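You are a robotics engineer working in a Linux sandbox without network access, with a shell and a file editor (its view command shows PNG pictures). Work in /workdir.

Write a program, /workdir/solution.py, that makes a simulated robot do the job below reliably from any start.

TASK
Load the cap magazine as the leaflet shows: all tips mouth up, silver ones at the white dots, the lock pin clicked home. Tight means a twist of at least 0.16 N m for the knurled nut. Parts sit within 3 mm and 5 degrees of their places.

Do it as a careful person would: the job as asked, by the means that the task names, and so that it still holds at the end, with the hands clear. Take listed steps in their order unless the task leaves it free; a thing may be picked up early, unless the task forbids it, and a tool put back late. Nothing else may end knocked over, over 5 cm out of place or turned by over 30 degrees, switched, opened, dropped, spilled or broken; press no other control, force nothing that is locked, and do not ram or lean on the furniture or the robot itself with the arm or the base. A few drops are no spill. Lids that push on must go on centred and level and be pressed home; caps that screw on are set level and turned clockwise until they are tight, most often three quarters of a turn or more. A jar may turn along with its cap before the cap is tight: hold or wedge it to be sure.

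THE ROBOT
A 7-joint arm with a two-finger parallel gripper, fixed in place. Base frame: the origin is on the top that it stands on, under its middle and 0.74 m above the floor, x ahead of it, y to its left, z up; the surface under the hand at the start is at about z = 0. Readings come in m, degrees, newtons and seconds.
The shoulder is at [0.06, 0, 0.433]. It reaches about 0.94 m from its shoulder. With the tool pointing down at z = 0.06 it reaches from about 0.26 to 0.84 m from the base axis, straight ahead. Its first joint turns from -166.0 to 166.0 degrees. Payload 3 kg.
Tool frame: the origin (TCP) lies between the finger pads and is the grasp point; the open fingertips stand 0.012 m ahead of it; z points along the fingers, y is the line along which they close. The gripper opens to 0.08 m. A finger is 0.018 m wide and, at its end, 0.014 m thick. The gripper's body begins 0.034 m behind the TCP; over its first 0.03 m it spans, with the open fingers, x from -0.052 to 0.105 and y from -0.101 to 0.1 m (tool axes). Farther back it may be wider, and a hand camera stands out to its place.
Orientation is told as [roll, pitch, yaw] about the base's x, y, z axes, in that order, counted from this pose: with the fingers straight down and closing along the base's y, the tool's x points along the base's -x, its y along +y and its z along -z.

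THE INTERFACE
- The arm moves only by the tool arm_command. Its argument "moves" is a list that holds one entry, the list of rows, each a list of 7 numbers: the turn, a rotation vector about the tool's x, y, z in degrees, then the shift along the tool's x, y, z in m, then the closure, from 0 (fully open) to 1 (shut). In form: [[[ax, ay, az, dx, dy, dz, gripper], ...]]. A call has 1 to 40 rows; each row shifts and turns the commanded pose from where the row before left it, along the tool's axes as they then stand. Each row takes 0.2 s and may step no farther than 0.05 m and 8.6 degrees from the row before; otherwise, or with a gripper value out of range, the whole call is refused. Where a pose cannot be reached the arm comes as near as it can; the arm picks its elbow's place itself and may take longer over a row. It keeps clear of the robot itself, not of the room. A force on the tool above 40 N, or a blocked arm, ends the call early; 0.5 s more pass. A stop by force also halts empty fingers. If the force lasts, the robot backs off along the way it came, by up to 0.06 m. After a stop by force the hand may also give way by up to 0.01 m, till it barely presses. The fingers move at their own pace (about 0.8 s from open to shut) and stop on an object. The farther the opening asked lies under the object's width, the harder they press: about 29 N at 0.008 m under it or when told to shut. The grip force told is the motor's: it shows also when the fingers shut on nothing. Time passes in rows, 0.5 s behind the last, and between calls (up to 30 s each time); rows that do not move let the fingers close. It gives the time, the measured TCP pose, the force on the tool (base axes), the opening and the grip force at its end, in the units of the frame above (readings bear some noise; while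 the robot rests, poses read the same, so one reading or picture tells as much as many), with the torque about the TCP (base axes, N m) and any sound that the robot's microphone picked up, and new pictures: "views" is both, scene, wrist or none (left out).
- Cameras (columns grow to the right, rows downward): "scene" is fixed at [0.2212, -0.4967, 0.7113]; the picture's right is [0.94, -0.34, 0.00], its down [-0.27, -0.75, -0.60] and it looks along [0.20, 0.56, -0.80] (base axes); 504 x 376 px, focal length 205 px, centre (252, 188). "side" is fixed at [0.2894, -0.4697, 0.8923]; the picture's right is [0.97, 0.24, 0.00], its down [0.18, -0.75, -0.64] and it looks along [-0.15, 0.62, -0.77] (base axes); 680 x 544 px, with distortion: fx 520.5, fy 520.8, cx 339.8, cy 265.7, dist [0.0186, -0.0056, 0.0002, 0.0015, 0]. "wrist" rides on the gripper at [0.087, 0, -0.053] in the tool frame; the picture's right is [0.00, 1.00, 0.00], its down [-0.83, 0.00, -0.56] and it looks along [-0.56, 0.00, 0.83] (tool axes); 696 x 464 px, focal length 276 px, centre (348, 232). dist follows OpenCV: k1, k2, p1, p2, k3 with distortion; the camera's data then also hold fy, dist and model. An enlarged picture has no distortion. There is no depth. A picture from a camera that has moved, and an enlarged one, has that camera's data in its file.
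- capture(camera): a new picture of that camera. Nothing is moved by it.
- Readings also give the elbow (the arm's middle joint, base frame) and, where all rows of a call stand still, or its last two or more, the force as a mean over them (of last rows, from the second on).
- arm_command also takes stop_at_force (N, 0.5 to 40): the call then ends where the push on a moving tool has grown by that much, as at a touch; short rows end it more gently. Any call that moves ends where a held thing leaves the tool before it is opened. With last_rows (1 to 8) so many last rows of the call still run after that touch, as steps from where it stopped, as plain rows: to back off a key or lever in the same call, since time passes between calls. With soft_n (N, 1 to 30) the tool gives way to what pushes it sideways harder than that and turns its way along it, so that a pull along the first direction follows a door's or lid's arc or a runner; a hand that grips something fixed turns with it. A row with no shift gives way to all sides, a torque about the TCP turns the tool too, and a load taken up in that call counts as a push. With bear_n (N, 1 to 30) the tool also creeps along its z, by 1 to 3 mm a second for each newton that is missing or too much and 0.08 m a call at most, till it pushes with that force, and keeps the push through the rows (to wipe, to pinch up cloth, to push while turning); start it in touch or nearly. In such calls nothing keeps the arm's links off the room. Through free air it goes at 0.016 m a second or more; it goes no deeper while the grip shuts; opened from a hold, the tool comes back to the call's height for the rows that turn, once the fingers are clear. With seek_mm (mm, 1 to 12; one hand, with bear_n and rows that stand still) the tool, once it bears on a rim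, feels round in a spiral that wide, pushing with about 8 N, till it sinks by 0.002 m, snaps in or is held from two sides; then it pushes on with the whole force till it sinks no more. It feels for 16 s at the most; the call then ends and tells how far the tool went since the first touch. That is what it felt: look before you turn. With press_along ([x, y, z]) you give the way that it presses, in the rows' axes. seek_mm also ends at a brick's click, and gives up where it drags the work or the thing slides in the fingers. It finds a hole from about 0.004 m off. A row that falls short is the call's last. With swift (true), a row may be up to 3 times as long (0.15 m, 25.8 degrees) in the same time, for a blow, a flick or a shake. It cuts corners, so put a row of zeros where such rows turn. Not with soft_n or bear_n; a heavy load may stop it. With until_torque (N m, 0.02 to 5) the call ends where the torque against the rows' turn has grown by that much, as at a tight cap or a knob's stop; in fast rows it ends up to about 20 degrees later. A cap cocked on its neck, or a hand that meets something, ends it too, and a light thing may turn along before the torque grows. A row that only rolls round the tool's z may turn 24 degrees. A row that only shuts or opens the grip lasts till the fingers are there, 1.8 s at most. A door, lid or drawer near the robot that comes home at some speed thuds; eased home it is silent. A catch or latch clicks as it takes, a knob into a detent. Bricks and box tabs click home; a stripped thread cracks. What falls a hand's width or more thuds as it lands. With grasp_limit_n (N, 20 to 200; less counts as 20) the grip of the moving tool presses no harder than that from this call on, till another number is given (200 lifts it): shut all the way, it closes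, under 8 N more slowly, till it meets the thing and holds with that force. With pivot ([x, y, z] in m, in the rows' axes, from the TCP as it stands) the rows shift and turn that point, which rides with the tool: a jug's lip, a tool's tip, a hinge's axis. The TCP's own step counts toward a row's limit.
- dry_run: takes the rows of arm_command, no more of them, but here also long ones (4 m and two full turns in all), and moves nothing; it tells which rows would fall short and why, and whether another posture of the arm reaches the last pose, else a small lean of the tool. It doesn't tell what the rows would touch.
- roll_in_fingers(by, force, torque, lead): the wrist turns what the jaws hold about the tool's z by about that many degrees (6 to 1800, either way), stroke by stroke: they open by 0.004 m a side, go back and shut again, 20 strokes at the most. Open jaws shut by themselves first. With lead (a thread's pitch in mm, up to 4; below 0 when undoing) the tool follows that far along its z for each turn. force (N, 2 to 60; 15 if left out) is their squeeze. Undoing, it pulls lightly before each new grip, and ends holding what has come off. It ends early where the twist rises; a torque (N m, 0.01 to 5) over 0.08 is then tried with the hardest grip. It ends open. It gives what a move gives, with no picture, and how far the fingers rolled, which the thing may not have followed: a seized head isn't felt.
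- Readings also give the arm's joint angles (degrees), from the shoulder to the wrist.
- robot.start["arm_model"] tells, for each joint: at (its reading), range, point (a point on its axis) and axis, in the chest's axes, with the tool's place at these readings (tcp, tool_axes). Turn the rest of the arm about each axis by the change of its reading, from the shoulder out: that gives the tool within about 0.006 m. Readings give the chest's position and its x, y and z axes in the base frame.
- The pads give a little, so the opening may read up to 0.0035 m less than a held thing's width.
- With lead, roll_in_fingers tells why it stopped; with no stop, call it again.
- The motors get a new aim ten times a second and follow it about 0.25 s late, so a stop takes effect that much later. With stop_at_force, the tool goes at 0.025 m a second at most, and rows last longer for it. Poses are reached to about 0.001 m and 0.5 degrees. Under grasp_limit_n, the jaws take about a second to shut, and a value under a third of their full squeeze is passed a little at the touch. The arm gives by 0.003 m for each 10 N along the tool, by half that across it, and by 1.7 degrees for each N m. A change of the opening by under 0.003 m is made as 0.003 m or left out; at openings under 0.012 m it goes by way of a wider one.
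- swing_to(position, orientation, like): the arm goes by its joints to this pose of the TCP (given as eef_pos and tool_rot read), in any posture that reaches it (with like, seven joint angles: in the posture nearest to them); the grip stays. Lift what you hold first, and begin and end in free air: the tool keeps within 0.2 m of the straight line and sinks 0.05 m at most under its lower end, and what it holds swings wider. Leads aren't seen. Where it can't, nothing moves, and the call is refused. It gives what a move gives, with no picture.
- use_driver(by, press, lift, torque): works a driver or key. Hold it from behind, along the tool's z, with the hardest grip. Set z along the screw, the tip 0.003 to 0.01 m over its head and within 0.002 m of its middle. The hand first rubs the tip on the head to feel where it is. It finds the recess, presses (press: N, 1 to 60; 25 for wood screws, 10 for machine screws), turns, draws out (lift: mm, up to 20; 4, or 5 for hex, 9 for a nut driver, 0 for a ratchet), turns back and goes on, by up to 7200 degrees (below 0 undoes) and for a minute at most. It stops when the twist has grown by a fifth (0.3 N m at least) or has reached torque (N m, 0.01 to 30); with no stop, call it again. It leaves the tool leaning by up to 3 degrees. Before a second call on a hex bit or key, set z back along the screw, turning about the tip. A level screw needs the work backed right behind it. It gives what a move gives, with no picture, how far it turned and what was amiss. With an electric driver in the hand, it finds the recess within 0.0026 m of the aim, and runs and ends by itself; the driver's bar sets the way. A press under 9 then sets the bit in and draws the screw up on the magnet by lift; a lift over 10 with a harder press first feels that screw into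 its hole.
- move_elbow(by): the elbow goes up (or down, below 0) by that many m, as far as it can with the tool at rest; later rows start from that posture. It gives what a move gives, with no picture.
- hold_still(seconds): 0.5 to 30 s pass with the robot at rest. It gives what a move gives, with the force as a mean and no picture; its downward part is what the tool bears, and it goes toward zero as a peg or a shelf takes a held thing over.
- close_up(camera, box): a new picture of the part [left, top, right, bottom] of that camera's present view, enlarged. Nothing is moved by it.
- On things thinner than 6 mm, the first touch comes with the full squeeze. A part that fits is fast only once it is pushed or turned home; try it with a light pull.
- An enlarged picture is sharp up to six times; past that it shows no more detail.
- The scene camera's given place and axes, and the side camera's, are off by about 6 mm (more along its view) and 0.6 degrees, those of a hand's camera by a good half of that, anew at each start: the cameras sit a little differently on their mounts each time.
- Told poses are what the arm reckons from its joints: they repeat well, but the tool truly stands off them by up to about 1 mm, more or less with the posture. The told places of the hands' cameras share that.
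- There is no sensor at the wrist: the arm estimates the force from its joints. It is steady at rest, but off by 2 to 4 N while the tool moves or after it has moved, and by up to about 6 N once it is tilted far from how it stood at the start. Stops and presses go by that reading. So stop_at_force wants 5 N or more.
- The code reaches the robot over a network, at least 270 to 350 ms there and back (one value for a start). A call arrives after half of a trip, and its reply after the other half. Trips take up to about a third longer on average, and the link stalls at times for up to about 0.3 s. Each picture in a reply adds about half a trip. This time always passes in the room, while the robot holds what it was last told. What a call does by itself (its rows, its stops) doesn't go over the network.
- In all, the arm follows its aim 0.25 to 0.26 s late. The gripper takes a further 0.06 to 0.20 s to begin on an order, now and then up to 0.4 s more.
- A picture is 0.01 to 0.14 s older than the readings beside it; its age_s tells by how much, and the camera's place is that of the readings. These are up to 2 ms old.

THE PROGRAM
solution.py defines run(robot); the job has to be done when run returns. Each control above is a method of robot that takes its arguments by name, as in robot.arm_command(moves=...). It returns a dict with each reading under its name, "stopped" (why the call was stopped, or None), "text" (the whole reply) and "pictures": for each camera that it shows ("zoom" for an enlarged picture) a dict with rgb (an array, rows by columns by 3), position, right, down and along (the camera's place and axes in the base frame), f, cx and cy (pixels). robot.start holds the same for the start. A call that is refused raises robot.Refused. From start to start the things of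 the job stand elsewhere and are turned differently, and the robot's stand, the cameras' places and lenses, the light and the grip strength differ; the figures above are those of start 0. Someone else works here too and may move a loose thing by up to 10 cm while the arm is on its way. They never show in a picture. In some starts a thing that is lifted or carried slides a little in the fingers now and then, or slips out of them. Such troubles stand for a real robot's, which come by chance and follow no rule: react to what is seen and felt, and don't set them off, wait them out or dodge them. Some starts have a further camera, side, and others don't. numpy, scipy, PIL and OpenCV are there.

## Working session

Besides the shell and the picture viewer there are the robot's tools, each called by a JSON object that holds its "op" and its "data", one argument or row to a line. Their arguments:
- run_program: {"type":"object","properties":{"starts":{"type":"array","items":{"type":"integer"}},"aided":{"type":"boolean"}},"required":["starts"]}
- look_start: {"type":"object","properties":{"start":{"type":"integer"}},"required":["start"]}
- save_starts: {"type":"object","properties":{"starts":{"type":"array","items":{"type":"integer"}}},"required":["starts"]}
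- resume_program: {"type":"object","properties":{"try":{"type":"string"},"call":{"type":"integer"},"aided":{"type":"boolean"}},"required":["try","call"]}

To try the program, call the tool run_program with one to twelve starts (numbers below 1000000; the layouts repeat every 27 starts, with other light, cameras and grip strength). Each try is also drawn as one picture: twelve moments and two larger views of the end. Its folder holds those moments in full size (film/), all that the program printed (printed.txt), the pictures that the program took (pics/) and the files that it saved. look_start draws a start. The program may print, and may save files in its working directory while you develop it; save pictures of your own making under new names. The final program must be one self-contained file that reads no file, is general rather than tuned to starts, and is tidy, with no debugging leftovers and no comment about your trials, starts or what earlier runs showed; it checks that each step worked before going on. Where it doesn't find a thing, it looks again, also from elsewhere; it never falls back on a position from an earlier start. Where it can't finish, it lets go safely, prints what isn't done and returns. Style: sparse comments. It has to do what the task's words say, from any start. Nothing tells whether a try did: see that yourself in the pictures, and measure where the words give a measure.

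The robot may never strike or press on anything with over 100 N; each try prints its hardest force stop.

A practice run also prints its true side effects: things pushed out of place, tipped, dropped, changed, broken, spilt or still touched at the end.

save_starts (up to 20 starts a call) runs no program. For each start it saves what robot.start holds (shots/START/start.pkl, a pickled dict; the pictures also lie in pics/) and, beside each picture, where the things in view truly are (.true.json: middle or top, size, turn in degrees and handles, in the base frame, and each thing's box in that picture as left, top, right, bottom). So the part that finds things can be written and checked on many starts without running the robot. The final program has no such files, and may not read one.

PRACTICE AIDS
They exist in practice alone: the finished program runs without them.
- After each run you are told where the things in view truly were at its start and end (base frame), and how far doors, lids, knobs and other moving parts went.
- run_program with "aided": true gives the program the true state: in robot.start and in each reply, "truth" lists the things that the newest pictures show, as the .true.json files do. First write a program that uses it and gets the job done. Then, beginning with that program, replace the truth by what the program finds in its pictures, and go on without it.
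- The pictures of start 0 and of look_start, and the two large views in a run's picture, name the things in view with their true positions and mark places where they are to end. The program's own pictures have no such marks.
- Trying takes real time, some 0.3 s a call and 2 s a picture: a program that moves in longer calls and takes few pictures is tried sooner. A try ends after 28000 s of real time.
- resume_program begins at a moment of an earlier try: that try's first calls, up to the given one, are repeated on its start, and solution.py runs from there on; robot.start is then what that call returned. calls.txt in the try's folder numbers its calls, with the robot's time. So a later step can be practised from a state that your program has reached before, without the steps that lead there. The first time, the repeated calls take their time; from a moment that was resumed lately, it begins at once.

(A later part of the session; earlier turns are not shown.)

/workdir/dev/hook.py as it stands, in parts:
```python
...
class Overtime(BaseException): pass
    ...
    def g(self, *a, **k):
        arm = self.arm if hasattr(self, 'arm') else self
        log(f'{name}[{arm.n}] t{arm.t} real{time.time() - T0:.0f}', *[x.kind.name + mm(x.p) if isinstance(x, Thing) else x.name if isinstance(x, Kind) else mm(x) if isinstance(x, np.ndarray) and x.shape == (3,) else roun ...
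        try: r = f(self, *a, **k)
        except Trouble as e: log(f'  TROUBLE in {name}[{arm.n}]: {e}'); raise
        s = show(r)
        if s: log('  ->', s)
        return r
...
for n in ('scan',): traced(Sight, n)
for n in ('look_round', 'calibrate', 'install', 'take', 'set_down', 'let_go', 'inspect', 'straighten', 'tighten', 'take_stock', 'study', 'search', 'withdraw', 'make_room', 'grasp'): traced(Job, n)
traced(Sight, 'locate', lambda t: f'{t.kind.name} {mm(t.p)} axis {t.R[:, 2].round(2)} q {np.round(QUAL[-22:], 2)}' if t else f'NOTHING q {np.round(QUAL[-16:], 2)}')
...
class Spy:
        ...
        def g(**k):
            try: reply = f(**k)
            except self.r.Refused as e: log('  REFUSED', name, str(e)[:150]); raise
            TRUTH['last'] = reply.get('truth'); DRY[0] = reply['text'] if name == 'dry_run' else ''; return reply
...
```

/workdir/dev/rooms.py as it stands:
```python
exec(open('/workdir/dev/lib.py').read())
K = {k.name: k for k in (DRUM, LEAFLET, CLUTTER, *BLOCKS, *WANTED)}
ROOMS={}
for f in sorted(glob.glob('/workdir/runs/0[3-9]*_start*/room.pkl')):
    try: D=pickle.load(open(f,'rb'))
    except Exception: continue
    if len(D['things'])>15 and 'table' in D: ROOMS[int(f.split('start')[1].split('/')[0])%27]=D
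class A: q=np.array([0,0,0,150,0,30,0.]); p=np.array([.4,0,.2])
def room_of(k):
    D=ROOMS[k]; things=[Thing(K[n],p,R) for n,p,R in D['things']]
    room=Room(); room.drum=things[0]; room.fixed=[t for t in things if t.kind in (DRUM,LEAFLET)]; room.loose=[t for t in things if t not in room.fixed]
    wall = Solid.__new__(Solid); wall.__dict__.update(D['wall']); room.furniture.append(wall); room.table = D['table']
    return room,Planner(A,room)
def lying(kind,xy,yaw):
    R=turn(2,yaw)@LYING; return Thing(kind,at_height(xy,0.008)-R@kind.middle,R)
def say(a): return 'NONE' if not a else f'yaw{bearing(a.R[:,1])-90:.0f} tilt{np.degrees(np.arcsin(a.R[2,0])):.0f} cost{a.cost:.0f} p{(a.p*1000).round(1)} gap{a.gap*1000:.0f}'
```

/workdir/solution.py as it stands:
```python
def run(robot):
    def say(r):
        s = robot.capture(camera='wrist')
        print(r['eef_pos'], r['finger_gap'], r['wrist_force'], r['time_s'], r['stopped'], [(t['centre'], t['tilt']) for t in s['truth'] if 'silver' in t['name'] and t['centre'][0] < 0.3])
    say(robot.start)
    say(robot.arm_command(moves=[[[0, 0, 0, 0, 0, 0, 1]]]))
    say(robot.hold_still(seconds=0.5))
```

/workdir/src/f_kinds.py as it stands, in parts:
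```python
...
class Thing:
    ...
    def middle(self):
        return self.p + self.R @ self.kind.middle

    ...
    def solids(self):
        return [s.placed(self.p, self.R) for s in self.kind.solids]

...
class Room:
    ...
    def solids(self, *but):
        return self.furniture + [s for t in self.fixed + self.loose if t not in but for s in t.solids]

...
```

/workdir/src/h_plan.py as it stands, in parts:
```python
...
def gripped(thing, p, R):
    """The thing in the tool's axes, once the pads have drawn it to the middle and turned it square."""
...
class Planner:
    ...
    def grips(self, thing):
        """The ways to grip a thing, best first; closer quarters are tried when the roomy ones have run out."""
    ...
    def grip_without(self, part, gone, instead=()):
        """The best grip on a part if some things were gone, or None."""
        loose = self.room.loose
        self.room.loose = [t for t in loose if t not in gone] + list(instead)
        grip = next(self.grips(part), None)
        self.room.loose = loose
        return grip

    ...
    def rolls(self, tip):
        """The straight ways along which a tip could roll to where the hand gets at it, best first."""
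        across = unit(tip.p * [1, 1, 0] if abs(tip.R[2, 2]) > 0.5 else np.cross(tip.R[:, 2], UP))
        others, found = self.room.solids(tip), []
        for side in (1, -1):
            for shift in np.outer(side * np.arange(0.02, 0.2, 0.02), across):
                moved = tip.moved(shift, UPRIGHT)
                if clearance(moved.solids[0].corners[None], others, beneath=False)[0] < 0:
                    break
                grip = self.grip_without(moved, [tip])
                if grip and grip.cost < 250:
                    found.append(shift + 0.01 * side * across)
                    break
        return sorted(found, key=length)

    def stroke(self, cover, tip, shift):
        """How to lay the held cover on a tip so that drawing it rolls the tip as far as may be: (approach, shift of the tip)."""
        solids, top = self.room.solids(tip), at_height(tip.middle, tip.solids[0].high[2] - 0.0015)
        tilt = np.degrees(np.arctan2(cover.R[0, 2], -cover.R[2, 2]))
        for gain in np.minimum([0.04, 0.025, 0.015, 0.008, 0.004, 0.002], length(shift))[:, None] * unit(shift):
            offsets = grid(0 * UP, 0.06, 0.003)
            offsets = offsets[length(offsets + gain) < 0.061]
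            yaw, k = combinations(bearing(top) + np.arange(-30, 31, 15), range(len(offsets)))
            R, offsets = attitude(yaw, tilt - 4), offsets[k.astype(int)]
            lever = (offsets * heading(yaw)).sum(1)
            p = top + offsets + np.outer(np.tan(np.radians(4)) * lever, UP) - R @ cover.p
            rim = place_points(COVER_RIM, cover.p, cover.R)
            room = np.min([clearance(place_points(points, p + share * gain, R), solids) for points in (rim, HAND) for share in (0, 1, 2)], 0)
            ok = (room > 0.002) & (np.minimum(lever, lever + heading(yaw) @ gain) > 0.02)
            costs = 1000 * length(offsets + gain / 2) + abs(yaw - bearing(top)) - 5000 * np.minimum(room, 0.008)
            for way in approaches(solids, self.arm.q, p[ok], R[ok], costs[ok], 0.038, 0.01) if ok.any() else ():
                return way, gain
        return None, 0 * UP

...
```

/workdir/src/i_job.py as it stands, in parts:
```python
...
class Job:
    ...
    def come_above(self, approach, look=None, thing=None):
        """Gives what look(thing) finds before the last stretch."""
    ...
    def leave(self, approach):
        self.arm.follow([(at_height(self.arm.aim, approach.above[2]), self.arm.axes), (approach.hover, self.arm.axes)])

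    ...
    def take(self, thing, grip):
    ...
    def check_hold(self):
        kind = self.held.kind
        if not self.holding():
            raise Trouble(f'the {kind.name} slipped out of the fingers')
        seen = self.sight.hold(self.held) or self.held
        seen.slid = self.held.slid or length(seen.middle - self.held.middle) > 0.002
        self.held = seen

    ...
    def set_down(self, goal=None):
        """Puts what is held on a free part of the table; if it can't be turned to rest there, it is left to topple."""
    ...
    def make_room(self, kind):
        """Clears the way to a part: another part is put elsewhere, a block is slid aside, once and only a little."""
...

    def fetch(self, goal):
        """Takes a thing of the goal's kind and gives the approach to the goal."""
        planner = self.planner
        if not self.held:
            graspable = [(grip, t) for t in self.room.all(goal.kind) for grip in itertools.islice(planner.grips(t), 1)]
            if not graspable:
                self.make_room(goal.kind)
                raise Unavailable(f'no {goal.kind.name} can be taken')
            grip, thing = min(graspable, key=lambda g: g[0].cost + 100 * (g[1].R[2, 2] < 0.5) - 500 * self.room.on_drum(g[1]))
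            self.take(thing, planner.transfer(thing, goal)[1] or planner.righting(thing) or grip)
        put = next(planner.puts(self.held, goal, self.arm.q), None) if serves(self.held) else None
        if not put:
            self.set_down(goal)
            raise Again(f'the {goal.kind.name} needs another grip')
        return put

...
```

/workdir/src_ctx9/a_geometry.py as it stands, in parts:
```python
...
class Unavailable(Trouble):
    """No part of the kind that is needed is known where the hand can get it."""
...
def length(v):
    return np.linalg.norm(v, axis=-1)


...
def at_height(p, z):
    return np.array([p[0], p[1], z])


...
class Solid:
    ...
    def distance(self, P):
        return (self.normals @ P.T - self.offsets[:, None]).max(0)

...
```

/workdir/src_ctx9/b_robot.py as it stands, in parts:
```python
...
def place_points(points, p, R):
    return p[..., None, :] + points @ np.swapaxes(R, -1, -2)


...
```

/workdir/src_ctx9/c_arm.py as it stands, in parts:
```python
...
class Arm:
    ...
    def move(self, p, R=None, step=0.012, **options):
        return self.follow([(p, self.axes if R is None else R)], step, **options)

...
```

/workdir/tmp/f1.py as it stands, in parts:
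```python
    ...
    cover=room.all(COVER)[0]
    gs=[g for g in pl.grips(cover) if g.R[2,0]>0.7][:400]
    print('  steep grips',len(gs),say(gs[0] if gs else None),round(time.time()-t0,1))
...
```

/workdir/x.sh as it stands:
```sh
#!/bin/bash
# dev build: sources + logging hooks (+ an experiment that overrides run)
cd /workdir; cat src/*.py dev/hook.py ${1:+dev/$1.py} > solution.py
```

```bash
cd /workdir && cat /tmp/bash_jobs.1000/093986f442b0/stdout | tail -30; kill -- -$(cat /tmp/bash_jobs.1000/093986f442b0/pid); sed -i 's/gs=\[g for g in pl.grips(cover) if g.R\[2,0\]>0.7\]\[:400\]/gs=list(itertools.islice((g for g in pl.grips(cover) if g.R[2,0]>0.7),6))/' tmp/f1.py; timeout 400 python3 -u tmp/f1.py
```

```text
import glob, pickle, sys, time
sys.path.insert(0, '/workdir/tmp'); from mont import mont
for _f in sorted(glob.glob('/workdir/src/*.py')): exec(compile(open(_f).read(), _f, 'exec'))
np.set_printoptions(precision=4, suppress=True, linewidth=170)
def bgr(p): return p.rgb[..., ::-1].copy()
def dots(im, uv, col=(0, 255, 0), r=1.2):
    for u, v in uv.reshape(-1, 2):
        if abs(u) < 5e3 and abs(v) < 5e3: cv2.circle(im, (int((u - .5) * 16), int((v - .5) * 16)), int(r * 16), col, -1, cv2.LINE_AA, 4)
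    return im
def pic_of(d, camera=None):
    if 'jpg' in d: d = dict(d, rgb=cv2.imdecode(d['jpg'], 1)[..., ::-1].copy())
    if camera is None:
        camera = Camera(d)
        if 'camera' in d: camera.__dict__.update(d['camera'])
        elif 'mount' in d: camera.offset = d['mount']
    p = Picture(d, camera, d['gap']); p.truth = d.get('truth'); p.n = d.get('n'); p.at = d.get('at'); return p
def folder(r): return (glob.glob(f'/workdir/runs/{r}') or sorted(glob.glob(f'/workdir/runs/{r}*')))[-1]
def shots(r):
    out = {}
    with open(folder(r) + '/shots.pkl', 'rb') as f:
4 (0.14, -0.036) 0 grip NONE [('cover', array([0.277, 0.032])), ('square block', array([ 0.242, -0.128]))] 2.1
  rolls [array([ 0.  , -0.05,  0.  ]), array([-0.  ,  0.15, -0.  ])] 18.1
  steep grips 6 yaw60 tilt47 cost93 p[278.1  34.6  19.1] gap44 20.5
   grip yaw60 tilt47 cost93 p[278.1  34.6  19.1] gap44
      yaw-14 tilt43 cost79 p[198.3 -15.3  37.3] gap38 [  0. -40.   0.] [0.06  0.    0.035] 21.2
      yaw-28 tilt43 cost52 p[183.1 -82.6  36.6] gap38 [  0. -10.   0.] [0.06  0.    0.035] 23.1
   left [0. 0. 0.]
8 (0.114, -0.052) 60 grip NONE [('cover', array([0.231, 0.013])), ('square block', array([ 0.275, -0.13 ]))] 1.8
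  rolls [array([ 0.0953, -0.055 ,  0.    ])] 10.9
  steep grips 6 yaw-30 tilt47 cost104 p[233.   11.7  19.1] gap44 12.2
   grip yaw-30 tilt47 cost104 p[233.   11.7  19.1] gap44
      yaw5 tilt43 cost117 p[163.3 -81.9  36.9] gap38 [ 3.4641 -2.      0.    ] [0.06  0.    0.035] 17.0
      yaw-10 tilt43 cost114 p[157.7 -90.2  36.9] gap38 [ 6.9282 -4.      0.    ] [0.06  0.    0.035] 20.6
      yaw5 tilt43 cost111 p[161.7 -84.9  36.1] gap38 [12.9904 -7.5     0.    ] [0.06  0.    0.035] 22.9
      yaw-25 tilt43 cost71 p[171.5 -78.1  36.2] gap38 [ 21.6506 -12.5      0.    ] [0.06  0.    0.035] 24.5
      yaw-26 tilt43 cost56 p[181.2 -81.6  35.2] gap38 [ 34.641 -20.      0.   ] [0.06  0.    0.035] 25.0
      yaw-27 tilt43 cost25 p[ 212.8 -107.6   35.2] gap38 [15.5885 -9.      0.    ] [0.    0.    0.035] 25.8
   left [0. 0. 0.]
12 (0.126, -0.087) 51 grip yaw1 tilt55 cost495 p[136.9 -88.   20.1] gap30 [('cover', array([0.235, 0.118])), ('square block', array([ 0.259, -0.02 ]))] 1.7
  rolls [array([ 0.0699, -0.0566,  0.    ])] 7.4
  steep grips 6 yaw-30 tilt47 cost106 p[237.5 116.6  19.1] gap44 8.9
   grip yaw-30 tilt47 cost106 p[237.5 116.6  19.1] gap44
      yaw-5 tilt43 cost76 p[ 157.3 -105.1   36. ] gap38 [ 19.4286 -15.733    0.    ] [0.06  0.    0.035] 10.5
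      yaw-35 tilt43 cost45 p[ 158.5 -121.5   35.2] gap38 [ 31.0858 -25.1728   0.    ] [0.06  0.    0.035] 11.2
      yaw-36 tilt43 cost18 p[ 183.6 -161.7   35.5] gap38 [ 19.4286 -15.733    0.    ] [0.    0.    0.035] 12.4
   left [0. 0. 0.]
12 (0.121, 0) 90 grip NONE [('cover', array([0.235, 0.118])), ('square block', array([ 0.259, -0.02 ]))] 1.7
  rolls [array([ 0.09, -0.  ,  0.  ])] 7.9
  steep grips 6 yaw-30 tilt47 cost106 p[237.5 116.6  19.1] gap44 9.2
12 (0.121, 0) 45 grip NONE [('cover', array([0.235, 0.118])), ('square block', array([ 0.259, -0.02 ]))] 1.7
  rolls [array([ 0.0778, -0.0778,  0.    ])] 7.0
  steep grips 6 yaw-30 tilt47 cost106 p[237.5 116.6  19.1] gap44 8.1
12 (0.128, 0) 0 grip NONE [('cover', array([0.235, 0.118])), ('square block', array([ 0.259, -0.02 ]))] 2.2
  rolls [array([ 0.  , -0.09,  0.  ])] 34.0
  steep grips 6 yaw-30 tilt47 cost106 p[237.5 116.6  19.1] gap44 35.4
4 (0.1, 0.1) 120 grip NONE [('cover', array([0.277, 0.032]))] 1.7
  rolls [array([ 0.0953,  0.055 , -0.    ])] 9.0
  steep grips 6 yaw60 tilt47 cost93 p[278.1  34.6  19.1] gap44 11.5
4 (0.13, 0.15) 20 grip yaw6 tilt52 cost257 p[143.4 152.9  16.6] gap24 [('cover', array([0.277, 0.032]))] 1.8
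  rolls [array([ 0.0103, -0.0282,  0.    ]), array([-0.0445,  0.1222, -0.    ])] 9.2
  steep grips 6 yaw60 tilt47 cost93 p[278.1  34.6  19.1] gap44 11.7
   grip yaw60 tilt47 cost93 p[278.1  34.6  19.1] gap44
      yaw19 tilt43 cost67 p[170.2 177.4  37. ] gap38 [ 10.2606 -28.1908   0.    ] [0.06  0.    0.035] 12.8
   left [0. 0. 0.]
```

```bash
cd /workdir && python3 - <<'E'
def sub(f, a, b):
    s = open(f).read(); assert s.count(a) == 1, (f, a, s.count(a)); open(f, 'w').write(s.replace(a, b))
sub('src/h_plan.py', """        solids, top = self.room.solids(tip), at_height(tip.middle, tip.solids[0].high[2] - 0.0015)
        tilt = np.degrees(np.arctan2(cover.R[0, 2], -cover.R[2, 2]))
""", """        solids, top = self.room.solids(tip, *self.room.all(COVER)), at_height(tip.middle, tip.solids[0].high[2] - 0.0015)
        tilt, rim = np.degrees(np.arctan2(cover.R[0, 2], -cover.R[2, 2])), place_points(COVER_RIM, cover.p, cover.R)
""")
sub('src/h_plan.py', """            rim = place_points(COVER_RIM, cover.p, cover.R)
""", "")
sub('src/i_job.py', '''    def fetch(self, goal):''', '''    def fish(self, tip):
        """Rolls a tip out from under the robot's stand with the flat of the cover."""
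        arm, planner = self.arm, self.planner
        plans = ((cover, grip, shift) for cover in self.room.all(COVER) for shift in planner.rolls(tip)
                 for grip in itertools.islice((g for g in planner.grips(cover) if g.R[2, 0] > 0.7), 8)
                 if planner.stroke(gripped(cover, grip.p, grip.R), tip, shift)[0])
        for cover, grip, shift in plans:
            self.take(cover, grip)
            while length(shift) > 0.002:
                way, gain = planner.stroke(self.held, tip, shift)
                if not way:
                    break
                self.come_above(way)
                arm.move(way.p, step=0.004, stop_at_force=10)
                arm.move(arm.aim + 2 * gain, step=0.004, stop_at_force=10)
                self.leave(way)
                tip.p, shift = tip.p + gain, shift - gain
                self.check_hold()
            self.set_down()
            raise Unavailable(f'the {tip.kind.name} has to be found again')

    def fetch(self, goal):''')
sub('src/i_job.py', """                self.make_room(goal.kind)
""", """                for tip in self.room.all(goal.kind):
                    if goal.kind.shape is TIP and tip.middle[0] < 0.17:
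                        self.fish(tip)
                self.make_room(goal.kind)
""")
sub('dev/hook.py', "'make_room', 'grasp')", "'make_room', 'grasp', 'fish')")
E
python3 dev/mkr.py 053_start116 1 short; grep -n "take_stock\|TROUBLE" runs/053_start116/log.txt | head -8;  grep -n "take_stock\|TROUBLE" runs/053_start112/log.txt | head -8
```

```text
176:  TROUBLE in grasp[213]: the silver tip was not gripped well
177:  TROUBLE in take[213]: the silver tip was not gripped well
178:  TROUBLE in install[213]: the silver tip was not gripped well
179:take_stock[213] t327.7 real209
325:  TROUBLE in install[299]: no silver tip can be taken
326:take_stock[299] t450.6 real364
504:  TROUBLE in grasp[488]: the silver tip was not gripped well
505:  TROUBLE in take[488]: the silver tip was not gripped well
178:  TROUBLE in grasp[225]: the silver tip was not gripped well
179:  TROUBLE in take[225]: the silver tip was not gripped well
180:  TROUBLE in install[225]: the silver tip was not gripped well
181:take_stock[225] t337.4 real206
307:  TROUBLE in install[274]: no silver tip can be taken
308:take_stock[274] t394.6 real285
430:  TROUBLE in install[312]: no silver tip can be taken
431:take_stock[312] t443.5 real377
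```

{"op": "resume_program", "data": {
  "try": "053_start116",
  "call": 213,
  "aided": true
}}

```text
start 116: the program ran to its end; ended at 1502 s after 716 calls; force stops 0; side effects: none; picture: runs/056_start116/film.png
truly, at the start (base frame, m): pocket wheel middle [0.116, 0.371, 0.013], turned -36.0 degrees; copper tip middle [0.09, 0.506, 0.012], turned 175.0 degrees; copper tip middle [0.17, 0.491, 0.012], turned -105.0 degrees; copper tip middle [0.274, 0.496, 0.016], turned -93.0 degrees; copper tip middle [0.138, 0.622, 0.012], turned -138.0 degrees; copper tip middle [0.314, 0.494, 0.016], turned -93.0 degrees; copper tip middle [0.316, 0.534, 0.016], turned -93.0 degrees; silver tip middle [0.276, -0.176, 0.012], turned -86.0 degrees; silver tip middle [0.376, -0.182, 0.012], turned 31.0 degrees; silver tip middle [0.372, -0.087, 0.012], turned -79.0 degrees; drum cover middle [0.218, 0.008, 0.009], turned -159.0 degrees; knurled nut middle [0.395, 0.515, 0.008], turned 53.0 degrees; lock pin middle [0.408, 0.12, 0.008], turned -126.0 degrees; leaflet middle [0.565, 0.129, 0.133], turned -95.0 degrees; pin block middle [0.36, 0.03, 0.011], turned -90.0 degrees
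truly, at the end (base frame, m): pocket wheel middle [0.275, 0.2, 0.039], turned -89.0 degrees; copper tip middle [0.09, 0.506, 0.012], turned 175.0 degrees; copper tip middle [0.17, 0.491, 0.012], turned -105.0 degrees; copper tip middle [0.274, 0.496, 0.016], turned -93.0 degrees; copper tip middle [0.138, 0.622, 0.012], turned -138.0 degrees; copper tip middle [0.314, 0.494, 0.016], turned -93.0 degrees; copper tip middle [0.316, 0.534, 0.016], turned -93.0 degrees; silver tip middle [0.289, 0.245, 0.038], turned -66.0 degrees; silver tip middle [0.115, -0.053, 0.008], turned -139.0 degrees; silver tip middle [0.291, 0.156, 0.038], turned -148.0 degrees; silver tip middle [0.313, 0.228, 0.038], turned -19.0 degrees; drum cover middle [0.218, 0.008, 0.009], turned -159.0 degrees; knurled nut middle [0.395, 0.515, 0.008], turned 53.0 degrees; lock pin middle [0.408, 0.12, 0.008], turned -126.0 degrees; pin block middle [0.36, 0.03, 0.011], turned -90.0 degrees; coated tip block middle [0.275, -0.13, 0.008], turned -92.0 degrees
Stopped Trouble(Unavailable('no silver tip can be taken'))
```

```bash
cd /workdir && grep -n "^fish\|^take\|TROUBLE\|^make_room\|^set_down\|^install\|^study\|  -> silver" runs/056_start116/log.txt | cut -c1-160 | head -70
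```

```text
1:take_stock[1] t330.1 real71
137:study[68] t414.7 real105 nut [395.2, 514.5, 11.0] 0.025
141:study[79] t434.8 real112 copper tip [138.5, 621.8, 13.0] 0.025
145:study[88] t451.0 real119 copper tip [170.4, 490.3, 13.0] 0.025
149:study[97] t465.6 real124 copper tip [89.7, 506.3, 13.0] 0.025
153:study[106] t480.0 real129 cover [230.9, 13.2, 4.0] 0.025
159:study[116] t498.2 real135 pin [414.1, 127.2, 8.0] 0.025
164:study[126] t515.3 real141 silver tip [221.5, -104.7, 12.0] 0.055
167:study[136] t534.2 real153 silver tip [275.3, -129.8, 15.0] 0.07
170:study[145] t554.0 real166 silver tip [130.0, -90.0, 12.0] 0.055
173:  -> silver tip [122.6, -62.3, 8.0] axis [-0.65  0.76 -0.  ] q [0.57 0.83 0.45 0.45 0.3  0.1  0.37 0.39 0.15 0.07 0.13 0.25 0.32 0.28 0.35 0.27 0.14 0.23 0.
174:install[154] t574.6 real175 silver tip[228.3, 199.4, 26.0]
175:fish[154] t574.6 real176 silver tip[122.6, -62.3, 8.0]
176:make_room[154] t574.6 real180 silver tip
177:  TROUBLE in install[154]: no silver tip can be taken
178:take_stock[154] t574.6 real182
315:study[220] t669.4 real217 silver tip [221.5, -104.7, 12.0] 0.055
318:study[229] t684.8 real228 silver tip [275.1, -130.0, 15.0] 0.07
321:study[238] t707.8 real245 silver tip [130.0, -90.0, 12.0] 0.055
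324:  -> silver tip [122.3, -62.3, 8.0] axis [-0.66  0.75  0.  ] q [0.13 0.   0.25 0.12 0.33 0.38 0.26 0.33 0.09 0.   0.02 0.27 0.25 0.05 0.35 0.3  0.14 0.   0.
325:install[247] t731.5 real256 silver tip[228.3, 199.4, 26.0]
326:fish[247] t731.5 real259 silver tip[122.3, -62.3, 8.0]
327:make_room[247] t731.5 real263 silver tip
328:  TROUBLE in install[247]: no silver tip can be taken
329:take_stock[247] t731.5 real265
466:study[313] t826.2 real301 silver tip [221.5, -104.7, 12.0] 0.055
469:study[322] t841.6 real310 silver tip [275.2, -130.0, 15.0] 0.07
472:study[331] t860.6 real322 silver tip [130.0, -90.0, 12.0] 0.055
475:  -> silver tip [122.8, -62.5, 8.0] axis [-0.66  0.75 -0.  ] q [0.21 0.31 0.   0.34 0.28 0.03 0.4  0.35 0.13 0.   0.23 0.14 0.27 0.03 0.42 0.41 0.14 0.   0.
476:install[340] t880.4 real331 silver tip[228.3, 199.4, 26.0]
477:fish[340] t880.4 real333 silver tip[122.8, -62.5, 8.0]
478:make_room[340] t880.4 real337 silver tip
479:  TROUBLE in install[340]: no silver tip can be taken
480:take_stock[340] t880.4 real338
617:study[406] t973.9 real376 silver tip [221.5, -104.7, 12.0] 0.055
620:study[415] t989.2 real387 silver tip [275.2, -130.0, 15.0] 0.07
623:study[424] t1008.5 real402 silver tip [130.0, -90.0, 12.0] 0.055
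626:  -> silver tip [122.4, -62.4, 8.0] axis [-0.66  0.75 -0.  ] q [0.14 0.   0.25 0.13 0.32 0.49 0.27 0.22 0.18 0.19 0.12 0.25 0.32 0.42 0.41 0.3  0.15 0.24 0.
627:install[433] t1030.1 real412 silver tip[228.3, 199.4, 26.0]
628:fish[433] t1030.1 real414 silver tip[122.4, -62.4, 8.0]
629:make_room[433] t1030.1 real418 silver tip
630:  TROUBLE in install[433]: no silver tip can be taken
631:take_stock[433] t1030.1 real419
768:study[500] t1126.2 real455 silver tip [221.5, -104.7, 12.0] 0.055
771:study[509] t1140.9 real465 silver tip [275.2, -130.0, 15.0] 0.07
774:study[518] t1160.2 real477 silver tip [130.0, -90.0, 12.0] 0.055
777:  -> silver tip [122.5, -62.2, 8.0] axis [-0.66  0.75 -0.  ] q [0.08 0.   0.24 0.11 0.33 0.4  0.4  0.29 0.11 0.17 0.   0.29 0.28 0.36 0.17 0.31 0.15 0.15 0.
778:install[527] t1180.0 real487 silver tip[228.3, 199.4, 26.0]
779:fish[527] t1180.0 real489 silver tip[122.5, -62.2, 8.0]
780:make_room[527] t1180.0 real494 silver tip
781:  TROUBLE in install[527]: no silver tip can be taken
782:take_stock[527] t1180.0 real496
919:study[593] t1276.5 real531 silver tip [221.5, -104.7, 12.0] 0.055
922:study[602] t1291.0 real540 silver tip [275.3, -129.9, 15.0] 0.07
925:study[611] t1309.4 real552 silver tip [130.0, -90.0, 12.0] 0.055
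928:  -> silver tip [122.4, -62.3, 8.0] axis [-0.66  0.76 -0.  ] q [0.13 0.04 0.28 0.11 0.27 0.05 0.42 0.36 0.15 0.   0.28 0.14 0.51 0.77 0.4  0.41 0.29 0.3  0.
929:install[620] t1329.2 real563 silver tip[228.3, 199.4, 26.0]
930:fish[620] t1329.2 real565 silver tip[122.4, -62.3, 8.0]
931:make_room[620] t1329.2 real570 silver tip
932:  TROUBLE in install[620]: no silver tip can be taken
933:take_stock[620] t1329.2 real572
1070:study[686] t1428.3 real609 silver tip [221.5, -104.7, 12.0] 0.055
1073:study[695] t1444.2 real617 silver tip [275.3, -129.9, 15.0] 0.07
1076:study[704] t1462.2 real629 silver tip [130.0, -90.0, 12.0] 0.055
1079:  -> silver tip [122.6, -62.6, 8.0] axis [-0.66  0.75 -0.  ] q [0.56 0.83 0.46 0.41 0.27 0.06 0.41 0.35 0.1  0.02 0.26 0.09 0.26 0.01 0.49 0.35 0.12 0.   0
1080:install[713] t1481.7 real639 silver tip[228.3, 199.4, 26.0]
1081:fish[713] t1481.7 real642 silver tip[122.6, -62.6, 8.0]
1082:make_room[713] t1481.7 real647 silver tip
1083:  TROUBLE in install[713]: no silver tip can be taken
```

```bash
cd /workdir && python3 - <<'E'
def sub(f, a, b):
    s = open(f).read(); assert s.count(a) == 1, (f, a, s.count(a)); open(f, 'w').write(s.replace(a, b))
sub('src/h_plan.py', """        others, found = self.room.solids(tip), []
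""", """        gone, found = [tip, *self.room.all(COVER)], []
""")
sub('src/h_plan.py', """corners[None], others, beneath=False)[0] < 0:""", """corners[None], self.room.solids(*gone), beneath=False)[0] < 0:""")
sub('src/h_plan.py', """self.grip_without(moved, [tip])""", """self.grip_without(moved, gone)""")
E
sed -i 's/^for lay,xy,yaw in .*/for lay,xy,yaw in ((116%27,(.114,-.0524),131),):/' tmp/f1.py; timeout 300 python3 -u tmp/f1.py; python3 dev/mkr.py 053_start116 1 short
```

```text
8 (0.114, -0.0524) 131 grip NONE [('cover', array([0.231, 0.013])), ('square block', array([ 0.275, -0.13 ]))] 1.9
  rolls [array([ 0.083 ,  0.0722, -0.    ])] 8.9
  steep grips 6 yaw-30 tilt47 cost104 p[233.   11.7  19.1] gap44 9.8
   grip yaw-30 tilt47 cost104 p[233.   11.7  19.1] gap44
      yaw-10 tilt43 cost116 p[157.3 -91.6  37.1] gap38 [11.3206  9.8409 -0.    ] [0.06  0.    0.035] 12.0
      yaw-4 tilt43 cost101 p[159.6 -90.6  36.3] gap38 [18.8677 16.4015  0.    ] [0.06  0.    0.035] 13.4
      yaw-25 tilt43 cost89 p[172.4 -71.7  36.8] gap38 [30.1884 26.2424  0.    ] [0.06  0.    0.035] 14.1
      yaw-15 tilt43 cost48 p[205.6 -18.2  36.1] gap38 [22.6413 19.6818  0.    ] [0.06  0.    0.035] 15.7
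   left [0. 0. 0.]
```

{"op": "resume_program", "data": {
  "try": "053_start116",
  "call": 213,
  "aided": true
}}

```text
start 116: the program ran to its end; ended at 1835 s after 839 calls; force stops 0; side effects: none; picture: runs/057_start116/film.png
truly, at the start (base frame, m): pocket wheel middle [0.116, 0.371, 0.013], turned -36.0 degrees; copper tip middle [0.09, 0.506, 0.012], turned 175.0 degrees; copper tip middle [0.17, 0.491, 0.012], turned -105.0 degrees; copper tip middle [0.274, 0.496, 0.016], turned -93.0 degrees; copper tip middle [0.138, 0.622, 0.012], turned -138.0 degrees; copper tip middle [0.314, 0.494, 0.016], turned -93.0 degrees; copper tip middle [0.316, 0.534, 0.016], turned -93.0 degrees; silver tip middle [0.276, -0.176, 0.012], turned -86.0 degrees; silver tip middle [0.376, -0.182, 0.012], turned 31.0 degrees; silver tip middle [0.372, -0.087, 0.012], turned -79.0 degrees; drum cover middle [0.218, 0.008, 0.009], turned -159.0 degrees; knurled nut middle [0.395, 0.515, 0.008], turned 53.0 degrees; lock pin middle [0.408, 0.12, 0.008], turned -126.0 degrees; leaflet middle [0.565, 0.129, 0.133], turned -95.0 degrees; pin block middle [0.36, 0.03, 0.011], turned -90.0 degrees
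truly, at the end (base frame, m): pocket wheel middle [0.275, 0.2, 0.039], turned -89.0 degrees; copper tip middle [0.237, 0.227, 0.038], turned -125.0 degrees; copper tip middle [0.26, 0.244, 0.038], turned -114.0 degrees; copper tip middle [0.322, 0.201, 0.038], turned 177.0 degrees; copper tip middle [0.262, 0.155, 0.038], turned -48.0 degrees; copper tip middle [0.314, 0.173, 0.038], turned 37.0 degrees; copper tip middle [0.237, 0.172, 0.038], turned -63.0 degrees; silver tip middle [0.289, 0.245, 0.038], turned -66.0 degrees; silver tip middle [0.228, 0.199, 0.038], turned 26.0 degrees; silver tip middle [0.291, 0.156, 0.038], turned -148.0 degrees; silver tip middle [0.313, 0.228, 0.038], turned -19.0 degrees; drum cover middle [0.275, 0.186, 0.06], turned -89.0 degrees; knurled nut middle [0.275, 0.2, 0.077], turned 133.0 degrees; lock pin middle [0.275, 0.12, 0.054], turned 7.0 degrees; pin block middle [0.36, 0.03, 0.011], turned -90.0 degrees; leaflet middle [0.565, 0.129, 0.133], turned -95.0 degrees
```

```bash
cd /workdir && awk '/^fish/{f=1} f{print; n++} n>75{exit}' runs/057_start116/log.txt | cut -c1-200 | grep -v "fit\["; grep -n "^fish\|TROUBLE" runs/057_start116/log.txt
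```

```text
fish[154] t574.6 real110 silver tip[122.7, -62.4, 8.0]
take[154] t574.6 real119 cover[231.3, 12.9, 0.0] 
grasp[154] t574.6 real119 cover[231.3, 12.9, 0.0] 
  come[155] to [233.6, 11.6, 19.1] yaw-30 tilt47 cost104 way [60.0, 0.0, 35.0] q [-31.  30.  19. 151.   7.  45.  13.]
  hold[173] cover moved [0.5, -0.0, 0.6] turned [ 0.3 -0.   0.3] now [-9.2, -0.0, 13.4] q0.94/0.94 gap 29.3
  come[173] to [158.3, -91.9, 37.9] yaw-10 tilt43 cost107 way [60.0, 0.0, 35.0] q [-41.  26.  12. 159. -28.  41.  10.]
  hold[182] cover moved [0.2, 0.0, 0.2] turned [-0.3  1.5 -0.1] now [-9.1, 0.0, 13.6] q0.96/0.96 gap 29.3
  come[182] to [160.5, -90.9, 37.2] yaw-4 tilt42 cost100 way [60.0, 0.0, 35.0] q [-44.  26.  16. 160. -36.  41.  13.]
  posture is [-42.1  34.4   4.5 162.1 -52.1  31.2  22.2]
  hold[190] cover moved [0.2, 0.0, 0.2] turned [-0.3  1.7 -0. ] now [-8.9, 0.0, 13.8] q0.97/0.97 gap 29.3
  come[190] to [185.1, -59.7, 37.8] yaw-10 tilt40 cost84 way [60.0, 0.0, 35.0] q [-51.  28.  25. 158. -32.  41.  19.]
  hold[199] cover moved [0.1, -0.0, 0.0] turned [-0.   0.1  0.1] now [-8.8, 0.0, 13.8] q0.97/0.97 gap 29.3
  come[199] to [195.0, -40.1, 36.9] yaw-3 tilt40 cost62 way [60.0, 0.0, 35.0] q [-56.  32.  34. 157. -41.  45.  25.]
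  hold[207] cover moved [0.2, 0.1, 0.3] turned [-0.4  2.1  0.2] now [-8.6, 0.1, 14.1] q0.95/0.95 gap 29.3
  come[207] to [225.0, -4.7, 36.8] yaw5 tilt38 cost19 way [0.0, 0.0, 35.0] q [-52.  32.  35. 162. -49.  41.  31.]
  hold[215] cover moved [0.1, 0.0, 0.1] turned [-0.2  0.9  0. ] now [-8.5, 0.1, 14.1] q0.92/0.92 gap 29.3
set_down[215] t705.4 real192
  hold[217] cover moved [-0.0, -0.0, 0.0] turned [-0.  0. -0.] now [-8.5, 0.1, 14.2] q0.93/0.93 gap 29.3
  come[217] to [473.5, -247.9, 20.3] yaw-229 tilt41 cost41 way [0.0, 0.0, 35.0] q [ -52.   34.   19.  136. -149.   33.  -23.]
  hold[223] cover moved [-0.1, 0.0, -0.1] turned [ 0.1 -0.   0.2] now [-8.6, 0.1, 14.1] q0.97/0.97 gap 29.3
let_go[231] t730.2 real204 
  TROUBLE in fish[234]: the silver tip has to be found again
  TROUBLE in install[234]: the silver tip has to be found again
take_stock[234] t735.3 real205
inspect[236] t738.1 real206
drift[239] t745.7 real208 wheel[275.3, 199.9, 26.0]
  -> [0.4, -0.2, 0.0] q0.88
seated[240] t745.7 real209 silver tip[290.4, 155.4, 26.0]
  -> [291.3, 155.5, 26.0] yaw0.0 q0.87
seated[241] t745.7 real209 silver tip[313.0, 228.0, 26.0]
  -> [313.8, 227.7, 26.0] yaw0.0 q0.87
seated[242] t745.7 real210 silver tip[289.3, 244.8, 26.0]
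  -> [289.5, 244.5, 26.0] yaw0.0 q0.85
seated[243] t745.7 real210 silver tip[228.3, 199.4, 26.0]
  -> NOT SEEN q0.56
seated[244] t745.7 real211 copper tip[313.7, 172.7, 26.0]
  -> NOT SEEN q0.60
seated[245] t745.7 real211 copper tip[322.3, 200.5, 26.0]
  -> NOT SEEN q0.51
seated[246] t745.7 real212 copper tip[260.3, 244.4, 26.0]
  -> NOT SEEN q0.55
seated[247] t745.7 real212 copper tip[237.0, 227.1, 26.0]
  -> NOT SEEN q0.57
seated[248] t745.7 real212 copper tip[237.6, 171.9, 26.0]
  -> NOT SEEN q0.50
seated[249] t745.7 real213 copper tip[261.3, 155.1, 26.0]
  -> NOT SEEN q0.53
survey[250] real213
scan[252] t756.3 real214
identify[253] t756.3 real215 [294.2, 515.0, 12.0] 
  -> long block
identify[255] t756.3 real216 [396.2, 515.0, 12.0] 
175:fish[154] t574.6 real110 silver tip[122.7, -62.4, 8.0]
197:  TROUBLE in fish[234]: the silver tip has to be found again
198:  TROUBLE in install[234]: the silver tip has to be found again
315:  TROUBLE in install[305]: the silver tip needs another grip
615:  TROUBLE in install[789]: the pin needs another grip
```

```bash
cd /workdir && python3 - <<'E'
def sub(f, a, b):
    s = open(f).read(); assert s.count(a) == 1, (f, a, s.count(a)); open(f, 'w').write(s.replace(a, b))
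sub('src/i_job.py', """            if not graspable:
                for tip in self.room.all(goal.kind):
                    if goal.kind.shape is TIP and tip.middle[0] < 0.17:
                        self.fish(tip)
""", """            if goal.kind.shape is TIP and all(grip.cost > 350 for grip, _ in graspable):
                self.fish(goal.kind)
            if not graspable:
""")
sub('src/i_job.py', '''    def fish(self, tip):
        """Rolls a tip out from under the robot's stand with the flat of the cover."""
        arm, planner = self.arm, self.planner
        plans = ((cover, grip, shift) for cover in self.room.all(COVER) for shift in planner.rolls(tip)
''', '''    def fish(self, kind):
        """Rolls a tip out from under the robot's stand, if one lies there, with the flat of the cover."""
        arm, planner = self.arm, self.planner
        tips = [t for t in self.room.all(kind) if STAND[0].distance(at_height(t.middle, 0.08)[None])[0] < 0.025]
        plans = ((tip, shift, cover, grip) for cover in self.room.all(COVER) for tip in tips for shift in planner.rolls(tip)
''')
sub('src/i_job.py', "for cover, grip, shift in plans:", "for tip, shift, cover, grip in plans:")
sub('src/i_job.py', "raise Unavailable(f'the {tip.kind.name} has to be found again')", "raise Unavailable(f'the {kind.name} has to be found again')")
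E
echo "def before(job): CAP[0] = 520" > dev/vshort.py; python3 dev/mkr.py 053_start112 1 vshort
```

```text
(no output)
```

{"op": "resume_program", "data": {
  "try": "053_start112",
  "call": 225,
  "aided": true
}}

```text
start 112: the program ran to its end; ended at 1239 s after 602 calls; force stops 0; side effects: none; picture: runs/058_start112/film.png
truly, at the start (base frame, m): pocket wheel middle [0.515, 0.301, 0.013], turned 117.0 degrees; copper tip middle [0.56, 0.414, 0.012], turned -113.0 degrees; copper tip middle [0.636, 0.337, 0.012], turned 40.0 degrees; copper tip middle [0.662, 0.265, 0.012], turned 112.0 degrees; copper tip middle [0.733, 0.188, 0.016], turned -159.0 degrees; copper tip middle [0.71, 0.137, 0.016], turned -159.0 degrees; copper tip middle [0.759, 0.266, 0.012], turned 161.0 degrees; silver tip middle [0.204, -0.041, 0.012], turned 69.0 degrees; silver tip middle [0.24, -0.099, 0.016], turned -135.0 degrees; silver tip middle [0.225, -0.237, 0.012], turned 132.0 degrees; silver tip middle [0.269, -0.127, 0.016], turned -135.0 degrees; drum cover middle [0.267, 0.044, 0.009], turned 129.0 degrees; knurled nut middle [0.651, 0.498, 0.008], turned -160.0 degrees; lock pin middle [0.521, -0.091, 0.008], turned 160.0 degrees; copper tip block middle [0.714, 0.181, 0.008], turned -159.0 degrees
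truly, at the end (base frame, m): pocket wheel middle [0.477, 0.088, 0.039], turned -136.0 degrees; copper tip middle [0.499, 0.13, 0.038], turned -103.0 degrees; copper tip middle [0.47, 0.134, 0.038], turned 110.0 degrees; copper tip middle [0.51, 0.054, 0.038], turned 172.0 degrees; copper tip middle [0.733, 0.188, 0.016], turned -159.0 degrees; copper tip middle [0.484, 0.042, 0.038], turned 172.0 degrees; copper tip middle [0.759, 0.266, 0.012], turned 161.0 degrees; silver tip middle [0.444, 0.122, 0.038], turned 93.0 degrees; silver tip middle [0.519, 0.109, 0.038], turned -95.0 degrees; silver tip middle [0.456, 0.047, 0.038], turned 132.0 degrees; silver tip middle [0.523, 0.081, 0.038], turned 65.0 degrees; drum cover middle [0.342, -0.386, 0.009], turned 0.0 degrees; knurled nut middle [0.651, 0.498, 0.008], turned -160.0 degrees; lock pin middle [0.521, -0.091, 0.008], turned 160.0 degrees; pin block middle [0.417, -0.092, 0.011], turned -135.0 degrees; copper tip block middle [0.714, 0.181, 0.008], turned -159.0 degrees
Stopped Overtime()
```

```bash
cd /workdir && awk '/^fish/{f=1} f{print; n++} n>22{exit}' runs/058_start112/log.txt | cut -c1-200 | grep -v "fit\["; grep -n "^fish\|TROUBLE\|  -> silver tip \[" runs/058_start112/log.txt | cut -c1-120; python3 dev/mkr.py 047_start93 1 vshort
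```

```text
fish[119] t513.7 real97 silver tip
take[119] t513.7 real113 cover[276.3, 33.6, 0.0] 
grasp[119] t513.7 real113 cover[276.3, 33.6, 0.0] 
  come[120] to [277.7, 35.9, 19.1] yaw60 tilt47 cost93 way [0.0, 0.0, 35.0] q [ 24.  27.  -1. 155. -37.  45.   1.]
  hold[134] cover moved [-0.3, 0.4, 0.4] turned [ 0.1 -0.2 -0.2] now [-9.6, 0.4, 12.6] q0.95/0.95 gap 29.1
  come[134] to [186.0, -76.2, 38.0] yaw-15 tilt43 cost56 way [60.0, 0.0, 35.0] q [-27.  26.   5. 156. -11.  41.   4.]
  [139] t566.4 [189.3, -32.5, 38.1] F [-1.4, -0.8, -1.1] gap 29.1 out of reach, approached as far as the arm can: row 12 (row 12: the arm would meet the robot's body; short by 0.004 m and 0.0 degrees)
  [140] t567.5 [189.3, -32.5, 38.1] F [-1.3, -0.9, -1.2] gap 29.1 out of reach, approached as far as the arm can: row 1 (row 1: the arm would meet the robot's body; short by 0.01 m and 0.0 degrees)
  hold[142] cover moved [0.1, 0.1, 0.0] turned [-0.1  1.5  0.2] now [-9.6, 0.4, 12.6] q0.86/0.85 gap 29.1
  come[142] to [197.5, -18.0, 38.0] yaw1 tilt42 cost62 way [60.0, 0.0, 35.0] q [-10.  25.   5. 158. -10.  39.   4.]
  hold[150] cover moved [0.0, -0.1, 0.0] turned [-0.1 -0.1 -0.1] now [-9.5, 0.3, 12.6] q0.97/0.97 gap 29.1
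  come[150] to [197.3, 31.3, 37.4] yaw17 tilt42 cost56 way [60.0, 0.0, 35.0] q [ 10.  25.   1. 158.  -7.  39.   1.]
  hold[158] cover moved [0.0, -0.0, 0.1] turned [-0.1  0.4  0.1] now [-9.5, 0.3, 12.7] q0.95/0.95 gap 29.1
  come[158] to [181.9, 89.2, 36.7] yaw14 tilt41 cost44 way [60.0, 0.0, 35.0] q [ 14.  26.   7. 158.   3.  38.   4.]
  hold[166] cover moved [-0.0, 0.1, -0.1] turned [0.  0.  0.1] now [-9.5, 0.4, 12.6] q0.96/0.96 gap 29.1
set_down[166] t619.4 real170
  hold[168] cover moved [-0.0, 0.0, 0.0] turned [0. 0. 0.] now [-9.5, 0.4, 12.7] q0.96/0.96 gap 29.1
  come[168] to [328.5, -389.1, 19.7] yaw-69 tilt45 cost35 way [0.0, 0.0, 35.0] q [-55.  47.  -3. 102.  10.  76.   4.]
  hold[174] cover moved [-0.0, 0.0, -0.0] turned [-0.  0. -0.] now [-9.5, 0.4, 12.6] q0.95/0.96 gap 29.1
let_go[177] t637.5 real181 
  TROUBLE in fish[180]: the silver tip has to be found again
  TROUBLE in install[180]: the silver tip has to be found again
149:  -> silver tip [152.8, -37.4, 8.0] axis [-1.    0.07  0.  ] q [0.39 0.35 0.41 0.43 0.34 0.47 0.33 0.32 0.3  0.49 0.
156:fish[119] t513.7 real97 silver tip
177:  TROUBLE in fish[180]: the silver tip has to be found again
178:  TROUBLE in install[180]: the silver tip has to be found again
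306:  -> silver tip [156.2, 20.8, 8.0] axis [-1.    0.07  0.  ] q [0.35 0.34 0.42 0.43 0.4  0.49 0.32 0.29 0.06 0.14 0. 
309:fish[231] t696.3 real221 silver tip
325:  TROUBLE in fish[282]: the silver tip has to be found again
326:  TROUBLE in install[282]: the silver tip has to be found again
446:  -> silver tip [161.3, 103.4, 8.0] axis [-1.    0.05  0.  ] q [0.31 0.34 0.27 0.41 0.24 0.37 0.27 0.19 0.17 0.36 0.
460:  TROUBLE in set_down[370]: the silver tip has to be found again
461:  TROUBLE in install[370]: the silver tip has to be found again
580:  -> silver tip [178.2, -284.7, 8.0] axis [ 1.  0. -0.] q [0.24 0.24 0.32 0.22 0.35 0.16 0.45 0.47 0.31 0.21 0.43 0.
```

{"op": "resume_program", "data": {
  "try": "047_start93",
  "call": 205,
  "aided": true
}}

```text
start 93: the program ran to its end; ended at 887 s after 344 calls; force stops 0; side effects: none; picture: runs/059_start93/film.png
truly, at the start (base frame, m): pocket wheel middle [0.063, 0.444, 0.013], turned 157.0 degrees; copper tip middle [0.022, 0.551, 0.012], turned 9.0 degrees; copper tip middle [0.097, 0.561, 0.012], turned -118.0 degrees; copper tip middle [0.181, 0.545, 0.012], turned -180.0 degrees; copper tip middle [0.26, 0.64, 0.016], turned -90.0 degrees; copper tip middle [0.3, 0.6, 0.016], turned -90.0 degrees; copper tip middle [0.393, 0.67, 0.012], turned 133.0 degrees; silver tip middle [0.18, -0.022, 0.012], turned 56.0 degrees; silver tip middle [0.24, 0.0, 0.016], turned -90.0 degrees; silver tip middle [0.339, -0.136, 0.012], turned -37.0 degrees; silver tip middle [0.349, 0.083, 0.012], turned 31.0 degrees; drum cover middle [0.223, 0.113, 0.009], turned -161.0 degrees; knurled nut middle [0.236, 0.723, 0.008], turned 55.0 degrees; lock pin middle [0.422, 0.121, 0.008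], turned -157.0 degrees; copper tip block middle [0.26, 0.62, 0.008], turned -90.0 degrees; leaflet middle [0.487, 0.403, 0.133], turned -83.0 degrees
truly, at the end (base frame, m): pocket wheel middle [0.275, 0.3, 0.039], turned -90.0 degrees; copper tip middle [0.022, 0.551, 0.012], turned 9.0 degrees; copper tip middle [0.097, 0.561, 0.012], turned -118.0 degrees; copper tip middle [0.181, 0.545, 0.012], turned -180.0 degrees; copper tip middle [0.26, 0.64, 0.016], turned -90.0 degrees; copper tip middle [0.3, 0.6, 0.016], turned -90.0 degrees; copper tip middle [0.393, 0.67, 0.012], turned 133.0 degrees; silver tip middle [0.328, -0.19, 0.008], turned 150.0 degrees; silver tip middle [0.289, 0.345, 0.038], turned -180.0 degrees; silver tip middle [0.289, 0.255, 0.038], turned 102.0 degrees; silver tip middle [0.312, 0.327, 0.038], turned -18.0 degrees; drum cover middle [0.514, -0.15, 0.009], turned 0.0 degrees; knurled nut middle [0.236, 0.723, 0.008], turned 55.0 degrees; lock pin middle [0.422, 0.121, 0.008], turned -157.0 degrees
Stopped Overtime()
```

```bash
cd /workdir && awk '/^fish/{f=1} f{print; n++} n>22{exit}' runs/059_start93/log.txt | cut -c1-200 | grep -v "fit\["; grep -n "^fish\|TROUBLE\|  -> silver tip \[" runs/059_start93/log.txt | cut -c1-120
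```

```text
fish[176] t595.6 real302 silver tip
take[176] t595.6 real313 cover[235.1, 117.9, 0.0] 
grasp[176] t595.6 real313 cover[235.1, 117.9, 0.0] 
  come[177] to [237.4, 116.6, 19.1] yaw-30 tilt47 cost106 way [60.0, 0.0, 35.0] q [-34.  37.  36. 151.   5.  39.  28.]
  hold[190] cover moved [0.0, 0.2, -0.6] turned [-0.  -0.2 -0. ] now [-9.4, 0.2, 11.7] q0.95/0.95 gap 29.4
  come[190] to [159.9, -102.9, 35.9] yaw-5 tilt43 cost75 way [60.0, 0.0, 35.0] q [-41.  27.  12. 158. -33.  42.  10.]
  hold[199] cover moved [0.2, 0.1, 0.3] turned [-0.6  2.8  0.1] now [-9.2, 0.2, 12.0] q0.95/0.95 gap 29.4
  come[199] to [157.8, -121.8, 35.0] yaw-35 tilt40 cost49 way [60.0, 0.0, 35.0] q [-60.  27.  17. 158. -20.  38.  13.]
  hold[208] cover moved [0.2, -0.0, 0.3] turned [-0.5  3.1  0.5] now [-9.0, 0.2, 12.3] q0.89/0.88 gap 29.4
  come[208] to [182.7, -161.4, 35.4] yaw-36 tilt37 cost16 way [0.0, 0.0, 35.0] q [-54.  24.   3. 160. -18.  33.   4.]
  hold[217] cover moved [0.4, -0.0, 0.4] turned [-0.5  3.7  0.6] now [-8.5, 0.2, 12.6] q0.93/0.93 gap 29.4
set_down[217] t693.1 real370
  hold[219] cover moved [-0.0, -0.0, 0.0] turned [0.  0.1 0. ] now [-8.6, 0.2, 12.6] q0.93/0.93 gap 29.4
  come[219] to [499.0, -149.2, 19.2] yaw-227 tilt37 cost28 way [0.0, 0.0, 35.0] q [ -18.   31.    1.  136. -139.   27.  -14.]
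  hold[225] cover moved [-0.1, 0.0, 0.0] turned [ 0.1 -0.2  0.1] now [-8.6, 0.2, 12.6] q0.96/0.96 gap 29.4
let_go[228] t711.4 real382 
  TROUBLE in fish[231]: the silver tip has to be found again
  TROUBLE in install[231]: the silver tip has to be found again
take_stock[231] t715.7 real383
inspect[233] t718.6 real384
drift[236] t725.9 real387 wheel[274.5, 300.1, 26.0]
187:  -> silver tip [134.2, -77.6, 8.0] axis [-0.62 -0.78  0.  ] q [0.27 0.21 0.49 0.2  0.57 0.69 0.49 0.46 0.25 0.55 0.
189:fish[176] t595.6 real302 silver tip
206:  TROUBLE in fish[231]: the silver tip has to be found again
207:  TROUBLE in install[231]: the silver tip has to be found again
321:  -> silver tip [184.1, -117.0, 8.0] axis [-0.64 -0.76 -0.  ] q [0.27 0.42 0.31 0.17 0.29 0.36 0.19 0.35 0.25 0.26 0
337:  TROUBLE in install[309]: the silver tip needs another grip
343:  TROUBLE in grasp[316]: the silver tip has shifted
344:  TROUBLE in take[316]: the silver tip has shifted
345:  TROUBLE in install[316]: the silver tip has shifted
```

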